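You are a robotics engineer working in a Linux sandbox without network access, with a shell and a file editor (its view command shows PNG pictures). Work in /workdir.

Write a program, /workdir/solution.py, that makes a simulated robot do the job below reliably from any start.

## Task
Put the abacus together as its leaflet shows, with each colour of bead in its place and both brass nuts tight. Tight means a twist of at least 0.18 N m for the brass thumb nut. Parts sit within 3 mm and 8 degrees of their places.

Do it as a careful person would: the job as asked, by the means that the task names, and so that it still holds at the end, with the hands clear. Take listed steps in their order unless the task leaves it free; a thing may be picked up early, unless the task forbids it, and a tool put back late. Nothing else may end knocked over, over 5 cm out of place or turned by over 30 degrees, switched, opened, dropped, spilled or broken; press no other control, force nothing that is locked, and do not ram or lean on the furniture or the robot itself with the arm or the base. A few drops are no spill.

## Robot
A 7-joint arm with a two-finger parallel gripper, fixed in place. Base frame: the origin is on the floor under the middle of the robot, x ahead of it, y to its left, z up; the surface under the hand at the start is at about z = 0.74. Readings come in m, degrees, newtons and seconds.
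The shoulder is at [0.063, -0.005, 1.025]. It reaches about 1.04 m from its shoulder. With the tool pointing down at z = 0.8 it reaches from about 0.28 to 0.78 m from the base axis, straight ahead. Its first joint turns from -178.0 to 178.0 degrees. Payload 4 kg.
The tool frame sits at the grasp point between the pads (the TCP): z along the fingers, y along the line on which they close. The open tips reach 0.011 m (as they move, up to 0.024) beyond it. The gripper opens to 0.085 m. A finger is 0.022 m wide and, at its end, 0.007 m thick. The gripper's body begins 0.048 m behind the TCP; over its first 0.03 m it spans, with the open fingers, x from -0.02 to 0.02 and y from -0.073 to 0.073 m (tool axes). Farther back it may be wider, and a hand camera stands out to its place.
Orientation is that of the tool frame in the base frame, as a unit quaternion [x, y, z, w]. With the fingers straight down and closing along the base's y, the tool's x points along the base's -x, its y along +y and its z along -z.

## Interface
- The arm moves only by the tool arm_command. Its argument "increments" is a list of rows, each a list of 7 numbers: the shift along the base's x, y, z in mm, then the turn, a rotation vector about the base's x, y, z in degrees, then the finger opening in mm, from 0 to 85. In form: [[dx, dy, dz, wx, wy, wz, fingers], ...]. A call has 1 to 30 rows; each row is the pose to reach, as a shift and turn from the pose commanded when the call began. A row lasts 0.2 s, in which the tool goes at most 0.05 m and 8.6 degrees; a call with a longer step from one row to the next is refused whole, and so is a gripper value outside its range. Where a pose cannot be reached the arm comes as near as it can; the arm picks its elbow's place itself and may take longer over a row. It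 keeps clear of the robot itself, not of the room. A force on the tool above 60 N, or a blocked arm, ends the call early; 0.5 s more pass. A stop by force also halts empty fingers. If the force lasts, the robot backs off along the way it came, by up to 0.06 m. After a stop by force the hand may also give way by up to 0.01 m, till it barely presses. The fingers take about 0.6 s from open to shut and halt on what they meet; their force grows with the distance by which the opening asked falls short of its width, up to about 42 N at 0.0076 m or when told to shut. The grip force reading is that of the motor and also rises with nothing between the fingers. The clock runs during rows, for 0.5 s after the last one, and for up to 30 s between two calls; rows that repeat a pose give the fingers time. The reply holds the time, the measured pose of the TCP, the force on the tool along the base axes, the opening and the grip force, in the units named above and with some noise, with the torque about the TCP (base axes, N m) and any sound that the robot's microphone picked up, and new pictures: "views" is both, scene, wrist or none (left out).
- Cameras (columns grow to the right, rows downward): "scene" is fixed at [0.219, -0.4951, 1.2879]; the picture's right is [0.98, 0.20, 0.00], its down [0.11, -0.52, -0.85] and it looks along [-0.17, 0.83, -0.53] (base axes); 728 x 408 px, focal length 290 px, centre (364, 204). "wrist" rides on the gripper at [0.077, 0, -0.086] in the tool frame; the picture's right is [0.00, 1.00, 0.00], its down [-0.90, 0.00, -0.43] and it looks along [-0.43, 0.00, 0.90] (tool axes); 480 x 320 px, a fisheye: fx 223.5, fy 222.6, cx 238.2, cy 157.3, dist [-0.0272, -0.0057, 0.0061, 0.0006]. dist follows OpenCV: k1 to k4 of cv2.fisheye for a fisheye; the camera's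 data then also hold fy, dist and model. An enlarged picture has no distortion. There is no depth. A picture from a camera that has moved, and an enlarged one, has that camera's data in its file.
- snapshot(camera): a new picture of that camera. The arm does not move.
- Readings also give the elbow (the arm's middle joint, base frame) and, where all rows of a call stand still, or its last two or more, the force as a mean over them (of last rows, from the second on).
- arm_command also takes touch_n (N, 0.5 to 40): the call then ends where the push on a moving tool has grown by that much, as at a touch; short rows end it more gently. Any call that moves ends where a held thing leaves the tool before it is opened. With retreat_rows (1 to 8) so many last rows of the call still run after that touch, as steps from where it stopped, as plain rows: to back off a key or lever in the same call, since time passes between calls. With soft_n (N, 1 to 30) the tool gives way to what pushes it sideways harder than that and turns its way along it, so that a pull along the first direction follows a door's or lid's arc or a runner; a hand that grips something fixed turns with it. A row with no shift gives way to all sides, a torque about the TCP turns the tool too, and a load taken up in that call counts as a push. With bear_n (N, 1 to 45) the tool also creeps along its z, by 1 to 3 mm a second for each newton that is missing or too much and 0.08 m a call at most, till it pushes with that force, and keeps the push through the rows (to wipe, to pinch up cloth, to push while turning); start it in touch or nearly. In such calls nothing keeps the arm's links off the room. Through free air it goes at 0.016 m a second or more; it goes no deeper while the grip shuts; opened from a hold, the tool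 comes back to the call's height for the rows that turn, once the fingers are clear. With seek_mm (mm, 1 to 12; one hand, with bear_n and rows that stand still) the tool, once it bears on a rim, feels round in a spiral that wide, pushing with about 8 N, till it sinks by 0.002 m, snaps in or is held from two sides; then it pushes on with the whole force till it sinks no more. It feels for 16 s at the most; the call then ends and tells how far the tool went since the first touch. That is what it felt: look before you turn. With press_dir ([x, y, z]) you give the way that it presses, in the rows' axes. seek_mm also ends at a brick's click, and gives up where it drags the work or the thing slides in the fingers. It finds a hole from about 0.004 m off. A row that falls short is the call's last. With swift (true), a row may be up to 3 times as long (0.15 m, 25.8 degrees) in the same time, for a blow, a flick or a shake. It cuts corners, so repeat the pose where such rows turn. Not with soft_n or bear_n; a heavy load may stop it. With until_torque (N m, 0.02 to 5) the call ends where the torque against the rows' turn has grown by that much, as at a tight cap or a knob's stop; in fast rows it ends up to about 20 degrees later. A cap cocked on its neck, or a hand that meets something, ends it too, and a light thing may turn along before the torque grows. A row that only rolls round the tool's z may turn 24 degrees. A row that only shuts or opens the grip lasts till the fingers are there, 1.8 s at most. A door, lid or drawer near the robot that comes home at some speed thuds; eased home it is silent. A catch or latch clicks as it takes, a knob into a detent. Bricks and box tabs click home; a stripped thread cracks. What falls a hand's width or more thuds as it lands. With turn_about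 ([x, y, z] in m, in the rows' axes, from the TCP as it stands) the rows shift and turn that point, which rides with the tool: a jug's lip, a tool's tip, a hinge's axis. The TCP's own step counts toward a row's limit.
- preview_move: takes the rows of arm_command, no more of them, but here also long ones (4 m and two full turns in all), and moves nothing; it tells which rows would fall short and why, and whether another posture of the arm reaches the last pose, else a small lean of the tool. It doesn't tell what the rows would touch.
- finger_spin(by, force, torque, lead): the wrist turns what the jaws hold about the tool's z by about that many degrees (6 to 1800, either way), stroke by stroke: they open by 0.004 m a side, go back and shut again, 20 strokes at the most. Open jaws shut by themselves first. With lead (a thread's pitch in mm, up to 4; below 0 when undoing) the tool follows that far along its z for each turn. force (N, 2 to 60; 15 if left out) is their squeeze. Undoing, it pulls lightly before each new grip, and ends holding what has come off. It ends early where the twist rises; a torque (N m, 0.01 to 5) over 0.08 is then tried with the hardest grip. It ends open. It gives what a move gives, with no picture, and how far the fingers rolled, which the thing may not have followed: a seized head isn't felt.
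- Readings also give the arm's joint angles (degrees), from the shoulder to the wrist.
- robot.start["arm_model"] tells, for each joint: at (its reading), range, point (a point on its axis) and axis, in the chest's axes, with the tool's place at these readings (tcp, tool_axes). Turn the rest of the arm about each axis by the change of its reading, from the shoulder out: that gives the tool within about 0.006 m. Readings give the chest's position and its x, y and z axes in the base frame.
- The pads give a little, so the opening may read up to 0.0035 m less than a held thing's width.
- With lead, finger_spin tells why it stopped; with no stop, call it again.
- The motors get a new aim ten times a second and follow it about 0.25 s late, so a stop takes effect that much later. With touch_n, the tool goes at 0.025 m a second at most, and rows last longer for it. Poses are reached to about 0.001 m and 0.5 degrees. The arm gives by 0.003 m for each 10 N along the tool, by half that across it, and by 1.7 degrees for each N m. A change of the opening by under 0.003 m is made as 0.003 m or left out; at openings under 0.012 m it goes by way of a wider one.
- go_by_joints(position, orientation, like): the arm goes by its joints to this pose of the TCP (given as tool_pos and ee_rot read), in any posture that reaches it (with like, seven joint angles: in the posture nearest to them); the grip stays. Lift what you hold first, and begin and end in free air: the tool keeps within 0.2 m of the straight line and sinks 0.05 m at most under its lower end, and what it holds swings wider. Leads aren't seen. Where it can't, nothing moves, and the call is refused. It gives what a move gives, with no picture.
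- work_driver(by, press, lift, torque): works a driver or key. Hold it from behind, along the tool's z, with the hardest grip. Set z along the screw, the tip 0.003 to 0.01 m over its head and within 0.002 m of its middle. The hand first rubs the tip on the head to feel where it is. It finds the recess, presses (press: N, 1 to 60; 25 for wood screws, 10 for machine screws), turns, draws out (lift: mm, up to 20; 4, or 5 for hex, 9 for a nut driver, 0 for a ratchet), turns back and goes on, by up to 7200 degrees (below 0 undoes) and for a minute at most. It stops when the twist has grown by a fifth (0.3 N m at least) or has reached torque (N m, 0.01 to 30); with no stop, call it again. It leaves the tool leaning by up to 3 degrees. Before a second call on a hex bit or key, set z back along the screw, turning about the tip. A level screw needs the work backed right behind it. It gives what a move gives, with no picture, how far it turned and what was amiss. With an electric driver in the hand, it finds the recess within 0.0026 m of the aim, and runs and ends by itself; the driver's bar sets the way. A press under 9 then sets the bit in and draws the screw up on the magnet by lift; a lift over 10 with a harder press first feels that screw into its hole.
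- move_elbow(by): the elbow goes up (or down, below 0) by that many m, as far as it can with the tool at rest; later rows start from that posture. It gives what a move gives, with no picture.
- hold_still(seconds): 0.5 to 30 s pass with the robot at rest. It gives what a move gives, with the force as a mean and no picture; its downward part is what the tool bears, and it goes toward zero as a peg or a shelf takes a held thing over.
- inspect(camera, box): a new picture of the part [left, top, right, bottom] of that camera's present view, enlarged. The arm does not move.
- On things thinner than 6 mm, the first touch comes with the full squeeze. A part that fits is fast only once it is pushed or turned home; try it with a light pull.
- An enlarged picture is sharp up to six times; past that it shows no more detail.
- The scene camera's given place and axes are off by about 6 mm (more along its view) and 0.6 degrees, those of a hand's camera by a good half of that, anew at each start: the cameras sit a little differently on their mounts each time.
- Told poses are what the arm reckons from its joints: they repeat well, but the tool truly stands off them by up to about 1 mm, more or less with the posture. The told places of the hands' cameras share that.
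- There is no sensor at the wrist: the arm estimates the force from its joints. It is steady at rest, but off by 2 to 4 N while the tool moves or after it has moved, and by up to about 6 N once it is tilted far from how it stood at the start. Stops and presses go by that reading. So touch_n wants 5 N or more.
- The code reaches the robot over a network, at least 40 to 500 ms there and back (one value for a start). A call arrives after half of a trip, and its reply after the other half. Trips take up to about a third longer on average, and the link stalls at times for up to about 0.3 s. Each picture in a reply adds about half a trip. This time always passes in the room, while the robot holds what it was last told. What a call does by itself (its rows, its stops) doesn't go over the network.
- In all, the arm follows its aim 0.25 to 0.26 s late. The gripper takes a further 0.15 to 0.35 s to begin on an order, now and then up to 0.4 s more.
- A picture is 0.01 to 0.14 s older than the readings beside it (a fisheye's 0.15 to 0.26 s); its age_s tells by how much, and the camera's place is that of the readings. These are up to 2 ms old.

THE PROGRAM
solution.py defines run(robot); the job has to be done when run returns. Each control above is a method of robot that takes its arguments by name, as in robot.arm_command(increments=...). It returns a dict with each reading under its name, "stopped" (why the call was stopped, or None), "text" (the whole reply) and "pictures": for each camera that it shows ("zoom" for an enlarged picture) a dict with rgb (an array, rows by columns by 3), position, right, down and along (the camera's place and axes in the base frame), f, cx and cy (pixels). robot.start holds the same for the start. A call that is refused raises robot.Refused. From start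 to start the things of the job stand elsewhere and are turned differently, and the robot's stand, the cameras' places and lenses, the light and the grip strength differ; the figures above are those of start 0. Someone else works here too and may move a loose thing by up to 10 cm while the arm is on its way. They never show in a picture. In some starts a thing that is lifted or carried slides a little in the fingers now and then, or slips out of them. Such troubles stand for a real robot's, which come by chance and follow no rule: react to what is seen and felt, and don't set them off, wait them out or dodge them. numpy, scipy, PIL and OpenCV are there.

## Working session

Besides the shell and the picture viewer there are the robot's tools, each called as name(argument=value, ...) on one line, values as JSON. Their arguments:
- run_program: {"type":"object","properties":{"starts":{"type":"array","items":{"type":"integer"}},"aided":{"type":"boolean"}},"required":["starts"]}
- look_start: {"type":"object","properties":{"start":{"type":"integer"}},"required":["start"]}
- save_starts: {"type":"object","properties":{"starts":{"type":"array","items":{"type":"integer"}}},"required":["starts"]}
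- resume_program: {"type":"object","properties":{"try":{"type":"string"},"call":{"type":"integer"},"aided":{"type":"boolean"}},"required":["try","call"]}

Start 0 reads:
clock: 0.0
tool_pos: [0.3918, 0.241, 1.1072]
ee_rot: [0.0, 1.0, 0.0, 0.0]
force: [0.0, 0.0, 0.0]
wrist_torque: [0.0, 0.0, 0.0]
opening: 0.0852
gripper_force: 0.0
joint angles: [28.7, 13.6, -9.5, 79.9, 2.2, 86.7, 142.0]
elbow: [0.1481, 0.0418, 1.4341]
chest position: [-0.0001, -0.0001, 1.0248]
chest axes: [[1.0, 0.0, 0.0], [0.0, 1.0, 0.0], [0.0, 0.0, 1.0]]
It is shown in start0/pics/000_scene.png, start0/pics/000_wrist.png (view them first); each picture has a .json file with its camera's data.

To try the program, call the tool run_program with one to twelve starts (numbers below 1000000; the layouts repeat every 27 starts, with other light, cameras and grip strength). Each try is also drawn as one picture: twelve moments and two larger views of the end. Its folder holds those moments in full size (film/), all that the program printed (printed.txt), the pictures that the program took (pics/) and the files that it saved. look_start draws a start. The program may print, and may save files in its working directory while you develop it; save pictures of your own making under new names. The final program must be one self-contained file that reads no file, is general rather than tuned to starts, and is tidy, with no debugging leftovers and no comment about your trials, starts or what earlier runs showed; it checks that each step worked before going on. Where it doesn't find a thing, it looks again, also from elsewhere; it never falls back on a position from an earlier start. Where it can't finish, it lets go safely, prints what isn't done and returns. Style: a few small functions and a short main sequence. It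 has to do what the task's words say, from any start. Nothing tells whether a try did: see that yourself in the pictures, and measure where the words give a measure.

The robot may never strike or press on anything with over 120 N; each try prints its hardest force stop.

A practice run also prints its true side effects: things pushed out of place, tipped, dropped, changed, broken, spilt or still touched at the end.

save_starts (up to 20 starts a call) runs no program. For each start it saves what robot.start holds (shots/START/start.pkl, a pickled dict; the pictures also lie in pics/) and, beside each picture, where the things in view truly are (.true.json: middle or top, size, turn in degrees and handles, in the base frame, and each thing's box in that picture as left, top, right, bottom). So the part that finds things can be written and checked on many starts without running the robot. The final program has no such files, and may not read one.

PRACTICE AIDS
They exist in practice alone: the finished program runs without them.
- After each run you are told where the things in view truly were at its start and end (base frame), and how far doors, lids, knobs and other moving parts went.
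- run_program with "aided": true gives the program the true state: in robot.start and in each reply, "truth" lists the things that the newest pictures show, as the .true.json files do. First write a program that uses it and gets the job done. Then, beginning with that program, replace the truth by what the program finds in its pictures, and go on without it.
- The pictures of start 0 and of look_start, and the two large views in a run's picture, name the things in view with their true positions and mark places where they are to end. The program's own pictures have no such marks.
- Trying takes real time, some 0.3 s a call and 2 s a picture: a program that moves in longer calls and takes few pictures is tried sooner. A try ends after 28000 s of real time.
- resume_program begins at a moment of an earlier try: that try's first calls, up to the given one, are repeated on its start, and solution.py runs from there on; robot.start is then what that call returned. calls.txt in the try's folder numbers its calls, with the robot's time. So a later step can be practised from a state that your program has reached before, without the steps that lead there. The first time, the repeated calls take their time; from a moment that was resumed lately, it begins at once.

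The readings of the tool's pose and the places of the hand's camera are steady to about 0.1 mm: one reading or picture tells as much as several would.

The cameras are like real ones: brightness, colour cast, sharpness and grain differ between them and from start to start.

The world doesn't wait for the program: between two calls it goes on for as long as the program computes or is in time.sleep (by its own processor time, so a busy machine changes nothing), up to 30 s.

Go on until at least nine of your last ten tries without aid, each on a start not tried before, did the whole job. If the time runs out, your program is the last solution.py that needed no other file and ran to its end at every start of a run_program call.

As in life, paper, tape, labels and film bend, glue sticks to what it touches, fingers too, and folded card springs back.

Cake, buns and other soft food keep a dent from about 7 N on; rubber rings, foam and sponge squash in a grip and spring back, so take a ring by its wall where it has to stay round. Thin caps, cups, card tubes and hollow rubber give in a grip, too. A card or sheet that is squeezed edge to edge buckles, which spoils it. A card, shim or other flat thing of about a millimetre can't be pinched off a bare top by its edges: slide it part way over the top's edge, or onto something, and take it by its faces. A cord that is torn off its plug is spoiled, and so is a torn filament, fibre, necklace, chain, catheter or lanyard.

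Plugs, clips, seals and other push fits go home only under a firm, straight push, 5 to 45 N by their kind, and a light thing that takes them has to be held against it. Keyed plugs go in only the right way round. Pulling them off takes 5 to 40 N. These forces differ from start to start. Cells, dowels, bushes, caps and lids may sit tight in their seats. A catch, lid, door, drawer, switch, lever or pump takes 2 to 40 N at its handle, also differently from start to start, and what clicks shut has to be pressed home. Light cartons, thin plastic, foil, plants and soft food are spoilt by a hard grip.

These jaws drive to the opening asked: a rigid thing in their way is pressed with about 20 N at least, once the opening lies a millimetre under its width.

```bash
cd /workdir; ls -laR . | head -50; cat start0/pics/*.json; nproc; free -g
```

```text
.:
total 16
drwxr-xr-x  4 agent agent 4096 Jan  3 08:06 .
drwxr-xr-x 22 root  root  4096 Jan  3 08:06 ..
drwxr-xr-x  2 agent agent 4096 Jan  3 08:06 pics
drwxr-xr-x  3 agent agent 4096 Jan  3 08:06 start0

./pics:
total 8
drwxr-xr-x 2 agent agent 4096 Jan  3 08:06 .
drwxr-xr-x 4 agent agent 4096 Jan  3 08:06 ..

./start0:
total 12
drwxr-xr-x 3 agent agent 4096 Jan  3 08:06 .
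drwxr-xr-x 4 agent agent 4096 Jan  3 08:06 ..
drwxr-xr-x 2 agent agent 4096 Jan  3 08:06 pics

./start0/pics:
total 704
drwxr-xr-x 2 agent agent   4096 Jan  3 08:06 .
drwxr-xr-x 3 agent agent   4096 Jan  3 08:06 ..
-rw-r--r-- 1 agent agent    197 Jan  1  1970 000_scene.json
-rw-r--r-- 1 agent agent 462360 Jan  1  1970 000_scene.png
-rw-r--r-- 1 agent agent    271 Jan  1  1970 000_wrist.json
-rw-r--r-- 1 agent agent 240745 Jan  1  1970 000_wrist.png
{"position": [0.219, -0.4951, 1.2879], "right": [0.9801, 0.1986, 0.0], "down": [0.1051, -0.5188, -0.8484], "along": [-0.1685, 0.8315, -0.5294], "f": 290.5, "cx": 364.0, "cy": 204.0, "age_s": 0.119}{"position": [0.3157, 0.2417, 1.1933], "right": [0.0009, 1.0, 0.0007], "down": [0.9027, -0.001, 0.4302], "along": [0.4302, 0.0002, -0.9027], "f": 223.5, "cx": 238.2, "cy": 157.3, "fy": 222.6, "dist": [-0.0272, -0.0057, 0.0061, 0.0006], "model": "fisheye", "age_s": 0.228}2
               total        used        free      shared  buff/cache   available
Mem:               3           0           3           0           0           3
Swap:              0           0           0
```

View /workdir/start0/pics/000_scene.png

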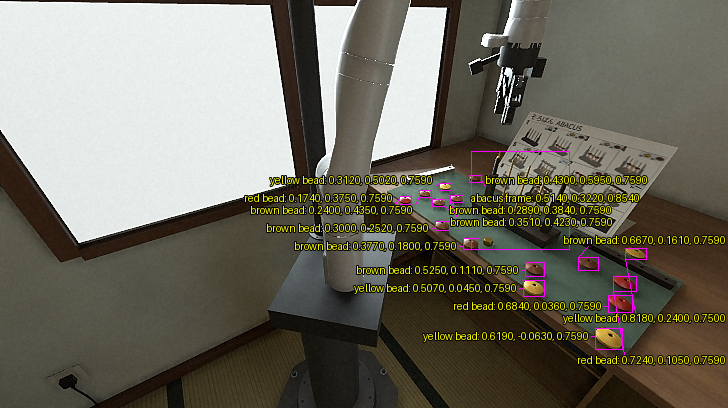

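View /workdir/start0/pics/000_wrist.png

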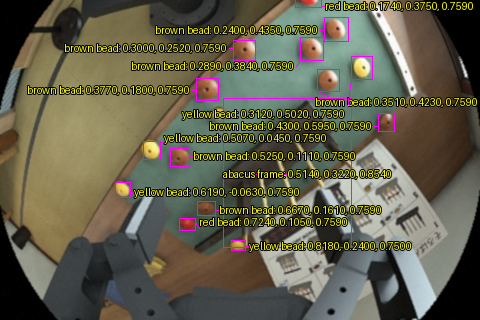

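save_starts(starts=[0,1,2,3,4,5,6,7,8,9,10,11,12,13,14,15,16,17,18,19])

```text
shots/0: start.pkl, pics/000_scene.true.json, pics/000_wrist.true.json
shots/1: start.pkl, pics/000_scene.true.json, pics/000_wrist.true.json
shots/2: start.pkl, pics/000_scene.true.json, pics/000_wrist.true.json
shots/3: start.pkl, pics/000_scene.true.json, pics/000_wrist.true.json
shots/4: start.pkl, pics/000_scene.true.json, pics/000_wrist.true.json
shots/5: start.pkl, pics/000_scene.true.json, pics/000_wrist.true.json
shots/6: start.pkl, pics/000_scene.true.json, pics/000_wrist.true.json
shots/7: start.pkl, pics/000_scene.true.json, pics/000_wrist.true.json
shots/8: start.pkl, pics/000_scene.true.json, pics/000_wrist.true.json
shots/9: start.pkl, pics/000_scene.true.json, pics/000_wrist.true.json
shots/10: start.pkl, pics/000_scene.true.json, pics/000_wrist.true.json
shots/11: start.pkl, pics/000_scene.true.json, pics/000_wrist.true.json
shots/12: start.pkl, pics/000_scene.true.json, pics/000_wrist.true.json
shots/13: start.pkl, pics/000_scene.true.json, pics/000_wrist.true.json
shots/14: start.pkl, pics/000_scene.true.json, pics/000_wrist.true.json
shots/15: start.pkl, pics/000_scene.true.json, pics/000_wrist.true.json
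shots/16: start.pkl, pics/000_scene.true.json, pics/000_wrist.true.json
shots/17: start.pkl, pics/000_scene.true.json, pics/000_wrist.true.json
shots/18: start.pkl, pics/000_scene.true.json, pics/000_wrist.true.json
shots/19: start.pkl, pics/000_scene.true.json, pics/000_wrist.true.json
```

```bash
cd /workdir; ls shots/0/pics; cat shots/0/pics/000_scene.true.json; echo; cat shots/0/pics/000_wrist.true.json; python3 -c "
import pickle
d=pickle.load(open('shots/0/start.pkl','rb'))
for k,v in d.items():
    if k=='pictures':
        for c,p in v.items(): print(c,{a:(b if a!='rgb' else b.shape) for a,b in p.items()})
    else: print(k,v)
"; python3 -c "import cv2,scipy,numpy,sys;print(cv2.__version__,scipy.__version__,numpy.__version__,sys.version)"; pip list 2>/dev/null
```

```text
000_scene.json
000_scene.png
000_scene.true.json
000_wrist.json
000_wrist.png
000_wrist.true.json
{"time_s": 0.0, "things": [{"name": "abacus frame", "centre": [0.514, 0.322, 0.854], "size": [0.25, 0.085, 0.21], "yaw": -45.0, "tilt": 0, "foot_top_z": [0.749, 0.958], "box": [471, 151, 569, 249]}, {"name": "brown bead", "centre": [0.289, 0.384, 0.759], "size": [0.042, 0.042, 0.02], "yaw": 99.0, "tilt": 0, "foot_top_z": [0.749, 0.769], "box": [432, 199, 445, 206]}, {"name": "yellow bead", "centre": [0.619, -0.063, 0.759], "size": [0.042, 0.042, 0.02], "yaw": -48.0, "tilt": 0, "foot_top_z": [0.749, 0.769], "box": [595, 328, 622, 349]}, {"name": "brown bead", "centre": [0.525, 0.111, 0.759], "size": [0.042, 0.042, 0.02], "yaw": 64.0, "tilt": 0, "foot_top_z": [0.749, 0.769], "box": [525, 262, 544, 276]}, {"name": "brown bead", "centre": [0.351, 0.423, 0.759], "size": [0.042, 0.042, 0.02], "yaw": -131.0, "tilt": 0, "foot_top_z": [0.749, 0.769], "box": [450, 195, 463, 202]}, {"name": "yellow bead", "centre":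 [0.312, 0.502, 0.759], "size": [0.042, 0.042, 0.02], "yaw": 87.0, "tilt": 0, "foot_top_z": [0.749, 0.769], "box": [439, 183, 451, 190]}, {"name": "brown bead", "centre": [0.377, 0.18, 0.759], "size": [0.042, 0.042, 0.02], "yaw": 121.0, "tilt": 0, "foot_top_z": [0.749, 0.769], "box": [463, 238, 479, 249]}, {"name": "brown bead", "centre": [0.3, 0.252, 0.759], "size": [0.042, 0.042, 0.02], "yaw": -35.0, "tilt": 0, "foot_top_z": [0.749, 0.769], "box": [435, 221, 449, 230]}, {"name": "yellow bead", "centre": [0.507, 0.045, 0.759], "size": [0.042, 0.042, 0.02], "yaw": 18.0, "tilt": 0, "foot_top_z": [0.749, 0.769], "box": [523, 280, 544, 296]}, {"name": "brown bead", "centre": [0.667, 0.161, 0.759], "size": [0.042, 0.042, 0.02], "yaw": 153.0, "tilt": 0, "foot_top_z": [0.749, 0.769], "box": [578, 257, 598, 270]}, {"name": "brown bead", "centre": [0.24, 0.435, 0.759], "size": [0.042, 0.042, 0.02], "yaw": -21.0, "tilt": 0, "foot_top_z": [0.749, 0.769], "box": [419, 190, 431, 197]}, {"name": "yellow bead", "centre": [0.818, 0.24, 0.75], "size": [0.042, 0.042, 0.02], "yaw": 79.0, "tilt": 0, "foot_top_z": [0.74, 0.76], "box": [625, 248, 646, 259]}, {"name": "brown bead", "centre": [0.43, 0.595, 0.759], "size": [0.042, 0.042, 0.02], "yaw": -37.0, "tilt": 0, "foot_top_z": [0.749, 0.769], "box": [469, 175, 481, 182]}, {"name": "red bead", "centre": [0.684, 0.036, 0.759], "size": [0.042, 0.042, 0.02], "yaw": 119.0, "tilt": 0, "foot_top_z": [0.749, 0.769], "box": [608, 295, 632, 312]}, {"name": "red bead", "centre": [0.174, 0.375, 0.759], "size": [0.042, 0.042, 0.02], "yaw": 81.0, "tilt": 0, "foot_top_z": [0.749, 0.769], "box": [399, 196, 411, 204]}, {"name": "red bead", "centre": [0.724, 0.105, 0.759], "size": [0.042, 0.042, 0.02], "yaw": -62.0, "tilt": 0, "foot_top_z": [0.749, 0.769],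 "box": [613, 276, 636, 291]}]}
{"time_s": 0.0, "things": [{"name": "abacus frame", "centre": [0.514, 0.322, 0.854], "size": [0.25, 0.085, 0.21], "yaw": -45.0, "tilt": 0, "foot_top_z": [0.749, 0.958], "box": [223, 98, 351, 247]}, {"name": "brown bead", "centre": [0.289, 0.384, 0.759], "size": [0.042, 0.042, 0.02], "yaw": 99.0, "tilt": 0, "foot_top_z": [0.749, 0.769], "box": [300, 37, 323, 60]}, {"name": "yellow bead", "centre": [0.619, -0.063, 0.759], "size": [0.042, 0.042, 0.02], "yaw": -48.0, "tilt": 0, "foot_top_z": [0.749, 0.769], "box": [115, 182, 130, 197]}, {"name": "brown bead", "centre": [0.525, 0.111, 0.759], "size": [0.042, 0.042, 0.02], "yaw": 64.0, "tilt": 0, "foot_top_z": [0.749, 0.769], "box": [170, 148, 189, 166]}, {"name": "brown bead", "centre": [0.351, 0.423, 0.759], "size": [0.042, 0.042, 0.02], "yaw": -131.0, "tilt": 0, "foot_top_z": [0.749, 0.769], "box": [317, 69, 339, 91]}, {"name": "yellow bead", "centre": [0.312, 0.502, 0.759], "size": [0.042, 0.042, 0.02], "yaw": 87.0, "tilt": 0, "foot_top_z": [0.749, 0.769], "box": [351, 56, 372, 79]}, {"name": "brown bead", "centre": [0.377, 0.18, 0.759], "size": [0.042, 0.042, 0.02], "yaw": 121.0, "tilt": 0, "foot_top_z": [0.749, 0.769], "box": [196, 78, 218, 100]}, {"name": "brown bead", "centre": [0.3, 0.252, 0.759], "size": [0.042, 0.042, 0.02], "yaw": -35.0, "tilt": 0, "foot_top_z": [0.749, 0.769], "box": [233, 40, 255, 60]}, {"name": "yellow bead", "centre": [0.507, 0.045, 0.759], "size": [0.042, 0.042, 0.02], "yaw": 18.0, "tilt": 0, "foot_top_z": [0.749, 0.769], "box": [143, 141, 160, 159]}, {"name": "brown bead", "centre": [0.667, 0.161, 0.759], "size": [0.042, 0.042, 0.02], "yaw": 153.0, "tilt": 0, "foot_top_z": [0.749, 0.769], "box": [197, 201, 215, 215]}, {"name": "brown bead", "centre": [0.24, 0.435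, 0.759], "size": [0.042, 0.042, 0.02], "yaw": -21.0, "tilt": 0, "foot_top_z": [0.749, 0.769], "box": [324, 17, 348, 41]}, {"name": "yellow bead", "centre": [0.818, 0.24, 0.75], "size": [0.042, 0.042, 0.02], "yaw": 79.0, "tilt": 0, "foot_top_z": [0.74, 0.76], "box": [231, 240, 245, 250]}, {"name": "brown bead", "centre": [0.43, 0.595, 0.759], "size": [0.042, 0.042, 0.02], "yaw": -37.0, "tilt": 0, "foot_top_z": [0.749, 0.769], "box": [378, 113, 394, 131]}, {"name": "red bead", "centre": [0.684, 0.036, 0.759], "size": [0.042, 0.042, 0.02], "yaw": 119.0, "tilt": 0, "foot_top_z": [0.749, 0.769]}, {"name": "red bead", "centre": [0.174, 0.375, 0.759], "size": [0.042, 0.042, 0.02], "yaw": 81.0, "tilt": 0, "foot_top_z": [0.749, 0.769], "box": [295, -16, 321, 7]}, {"name": "red bead", "centre": [0.724, 0.105, 0.759], "size": [0.042, 0.042, 0.02], "yaw": -62.0, "tilt": 0, "foot_top_z": [0.749, 0.769], "box": [179, 218, 195, 230]}]}stopped None
text clock: 0.0
tool_pos: [0.3918, 0.241, 1.1072]
ee_rot: [0.0, 1.0, 0.0, 0.0]
force: [0.0, 0.0, 0.0]
wrist_torque: [0.0, 0.0, 0.0]
opening: 0.0852
gripper_force: 0.0
joint angles: [28.7, 13.6, -9.5, 79.9, 2.2, 86.7, 142.0]
elbow: [0.1481, 0.0418, 1.4341]
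chest position: [-0.0001, -0.0001, 1.0248]
chest axes: [[1.0, 0.0, 0.0], [0.0, 1.0, 0.0], [0.0, 0.0, 1.0]]
clock 0.0
tool_pos [0.3918, 0.241, 1.1072]
ee_rot [0.0, 1.0, 0.0, 0.0]
force [0.0, 0.0, 0.0]
wrist_torque [0.0, 0.0, 0.0]
opening 0.0852
gripper_force 0.0
joint angles [28.7, 13.6, -9.5, 79.9, 2.2, 86.7, 142.0]
elbow [0.1481, 0.0418, 1.4341]
chest position [-0.0001, -0.0001, 1.0248]
chest axes [[1.0, 0.0, 0.0], [0.0, 1.0, 0.0], [0.0, 0.0, 1.0]]
scene {'position': array([ 0.219 , -0.4951,  1.2879]), 'right': array([0.9801, 0.1986, 0.    ]), 'down': array([ 0.1051, -0.5188, -0.8484]), 'along': array([-0.1685,  0.8315, -0.5294]), 'f': 290.5, 'cx': 364.0, 'cy': 204.0, 'age_s': 0.119, 'rgb': (408, 728, 3)}
wrist {'position': array([0.3157, 0.2417, 1.1933]), 'right': array([9.e-04, 1.e+00, 7.e-04]), 'down': array([ 0.9027, -0.001 ,  0.4302]), 'along': array([ 4.302e-01,  2.000e-04, -9.027e-01]), 'f': 223.5, 'cx': 238.2, 'cy': 157.3, 'fy': 222.6, 'dist': array([-0.0272, -0.0057,  0.0061,  0.0006]), 'model': 'fisheye', 'age_s': 0.228, 'rgb': (320, 480, 3)}
arm_model {'at': [28.66, 13.56, -9.52, 79.86, 2.22, 86.7, 141.97], 'range': [[-175.0, 175.0], [-126.0, 126.0], [-175.0, 175.0], [2.0, 145.0], [-175.0, 175.0], [-117.0, 117.0], [-175.0, 175.0]], 'point': [[0.06, 0.0, -0.1284], [0.0626, -0.0047, 0.0], [0.1089, 0.0133, 0.2045], [0.1483, 0.042, 0.4093], [0.3083, 0.1753, 0.3978], [0.3915, 0.2406, 0.3918], [0.3915, 0.2409, 0.2243]], 'axis': [[0.0, 0.0, 1.0], [-0.4796, 0.8775, 0.0], [-0.2057, -0.1124, -0.9721], [-0.614, 0.7884, 0.0388], [-0.7864, -0.6152, 0.0564], [-0.6162, 0.7876, 0.0001], [-0.0009, -0.0009, 1.0]], 'slides': [False, False, False, False, False, False, False], 'tcp': [0.3916, 0.241, 0.0823], 'tool_axes': [[-1.0, -0.0001, -0.0009], [-0.0001, 1.0, 0.0009], [0.0009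, 0.0009, -1.0]]}
4.12.0 1.16.1 2.3.5 3.13.15 (main, Aug  5 2026, 12:25:43) [GCC 15.3.0]
```

save_starts(starts=[20,21,22,23,24,25,26])

```text
shots/20: start.pkl, pics/000_scene.true.json, pics/000_wrist.true.json
shots/21: start.pkl, pics/000_scene.true.json, pics/000_wrist.true.json
shots/22: start.pkl, pics/000_scene.true.json, pics/000_wrist.true.json
shots/23: start.pkl, pics/000_scene.true.json, pics/000_wrist.true.json
shots/24: start.pkl, pics/000_scene.true.json, pics/000_wrist.true.json
shots/25: start.pkl, pics/000_scene.true.json, pics/000_wrist.true.json
shots/26: start.pkl, pics/000_scene.true.json, pics/000_wrist.true.json
```

```bash
cd /workdir; mkdir -p tmp; cat > mont.py <<'E'
import sys,cv2,numpy as np
def mont(files,out,cols=3,scale=1.0,crop=None):
    ims=[cv2.imread(f) if isinstance(f,str) else f for f in files]
    if crop: ims=[i[crop[1]:crop[3],crop[0]:crop[2]] for i in ims]
    ims=[cv2.resize(i,None,fx=scale,fy=scale,interpolation=cv2.INTER_CUBIC if scale>1 else cv2.INTER_AREA) for i in ims]
    h=max(i.shape[0] for i in ims);w=max(i.shape[1] for i in ims)
    rows=(len(ims)+cols-1)//cols
    o=np.zeros((rows*h,cols*w,3),np.uint8)
    for k,i in enumerate(ims):
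        i=i.copy()
        if isinstance(files[k],str): cv2.putText(i,'/'.join(files[k].split('/')[-3:]).replace('pics/','').replace('.png',''),(3,12),0,0.4,(255,0,255),1)
        o[k//cols*h:k//cols*h+i.shape[0],k%cols*w:k%cols*w+i.shape[1]]=i
    cv2.imwrite(out,o)
if __name__=='__main__':
    mont(sys.argv[4:],sys.argv[1],int(sys.argv[2]),float(sys.argv[3]))
E
python3 mont.py tmp/a.png 1 2 shots/0/pics/000_scene.png shots/0/pics/000_wrist.png
python3 mont.py tmp/b.png 4 1 $(for i in $(seq 0 15); do echo shots/$i/pics/000_wrist.png; done)
python3 mont.py tmp/c.png 3 0.9 $(for i in $(seq 0 11); do echo shots/$i/pics/000_scene.png; done)
python3 -c "
import json,pickle,collections
for s in range(27):
    d=pickle.load(open(f'shots/{s}/start.pkl','rb'))
    T={}
    for c in ('scene','wrist'):
        for t in json.load(open(f'shots/{s}/pics/000_{c}.true.json'))['things']:
            T[(t['name'],tuple(t['centre']))]=t
    fr=[t for t in T.values() if 'frame' in t['name']]
    print(s,d['tool_pos'],d['ee_rot'],d['chest position'],d['scene']['position'],dict(collections.Counter(k[0] for k in T)),[(f['centre'],f['size'],f['yaw']) for f in fr])
"
```

```text
Traceback (most recent call last):
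  File "<string>", line 10, in <module>
    print(s,d['tool_pos'],d['ee_rot'],d['chest position'],d['scene']['position'],dict(collections.Counter(k[0] for k in T)),[(f['centre'],f['size'],f['yaw']) for f in fr])
                                                          ~^^^^^^^^^
KeyError: 'scene'
```

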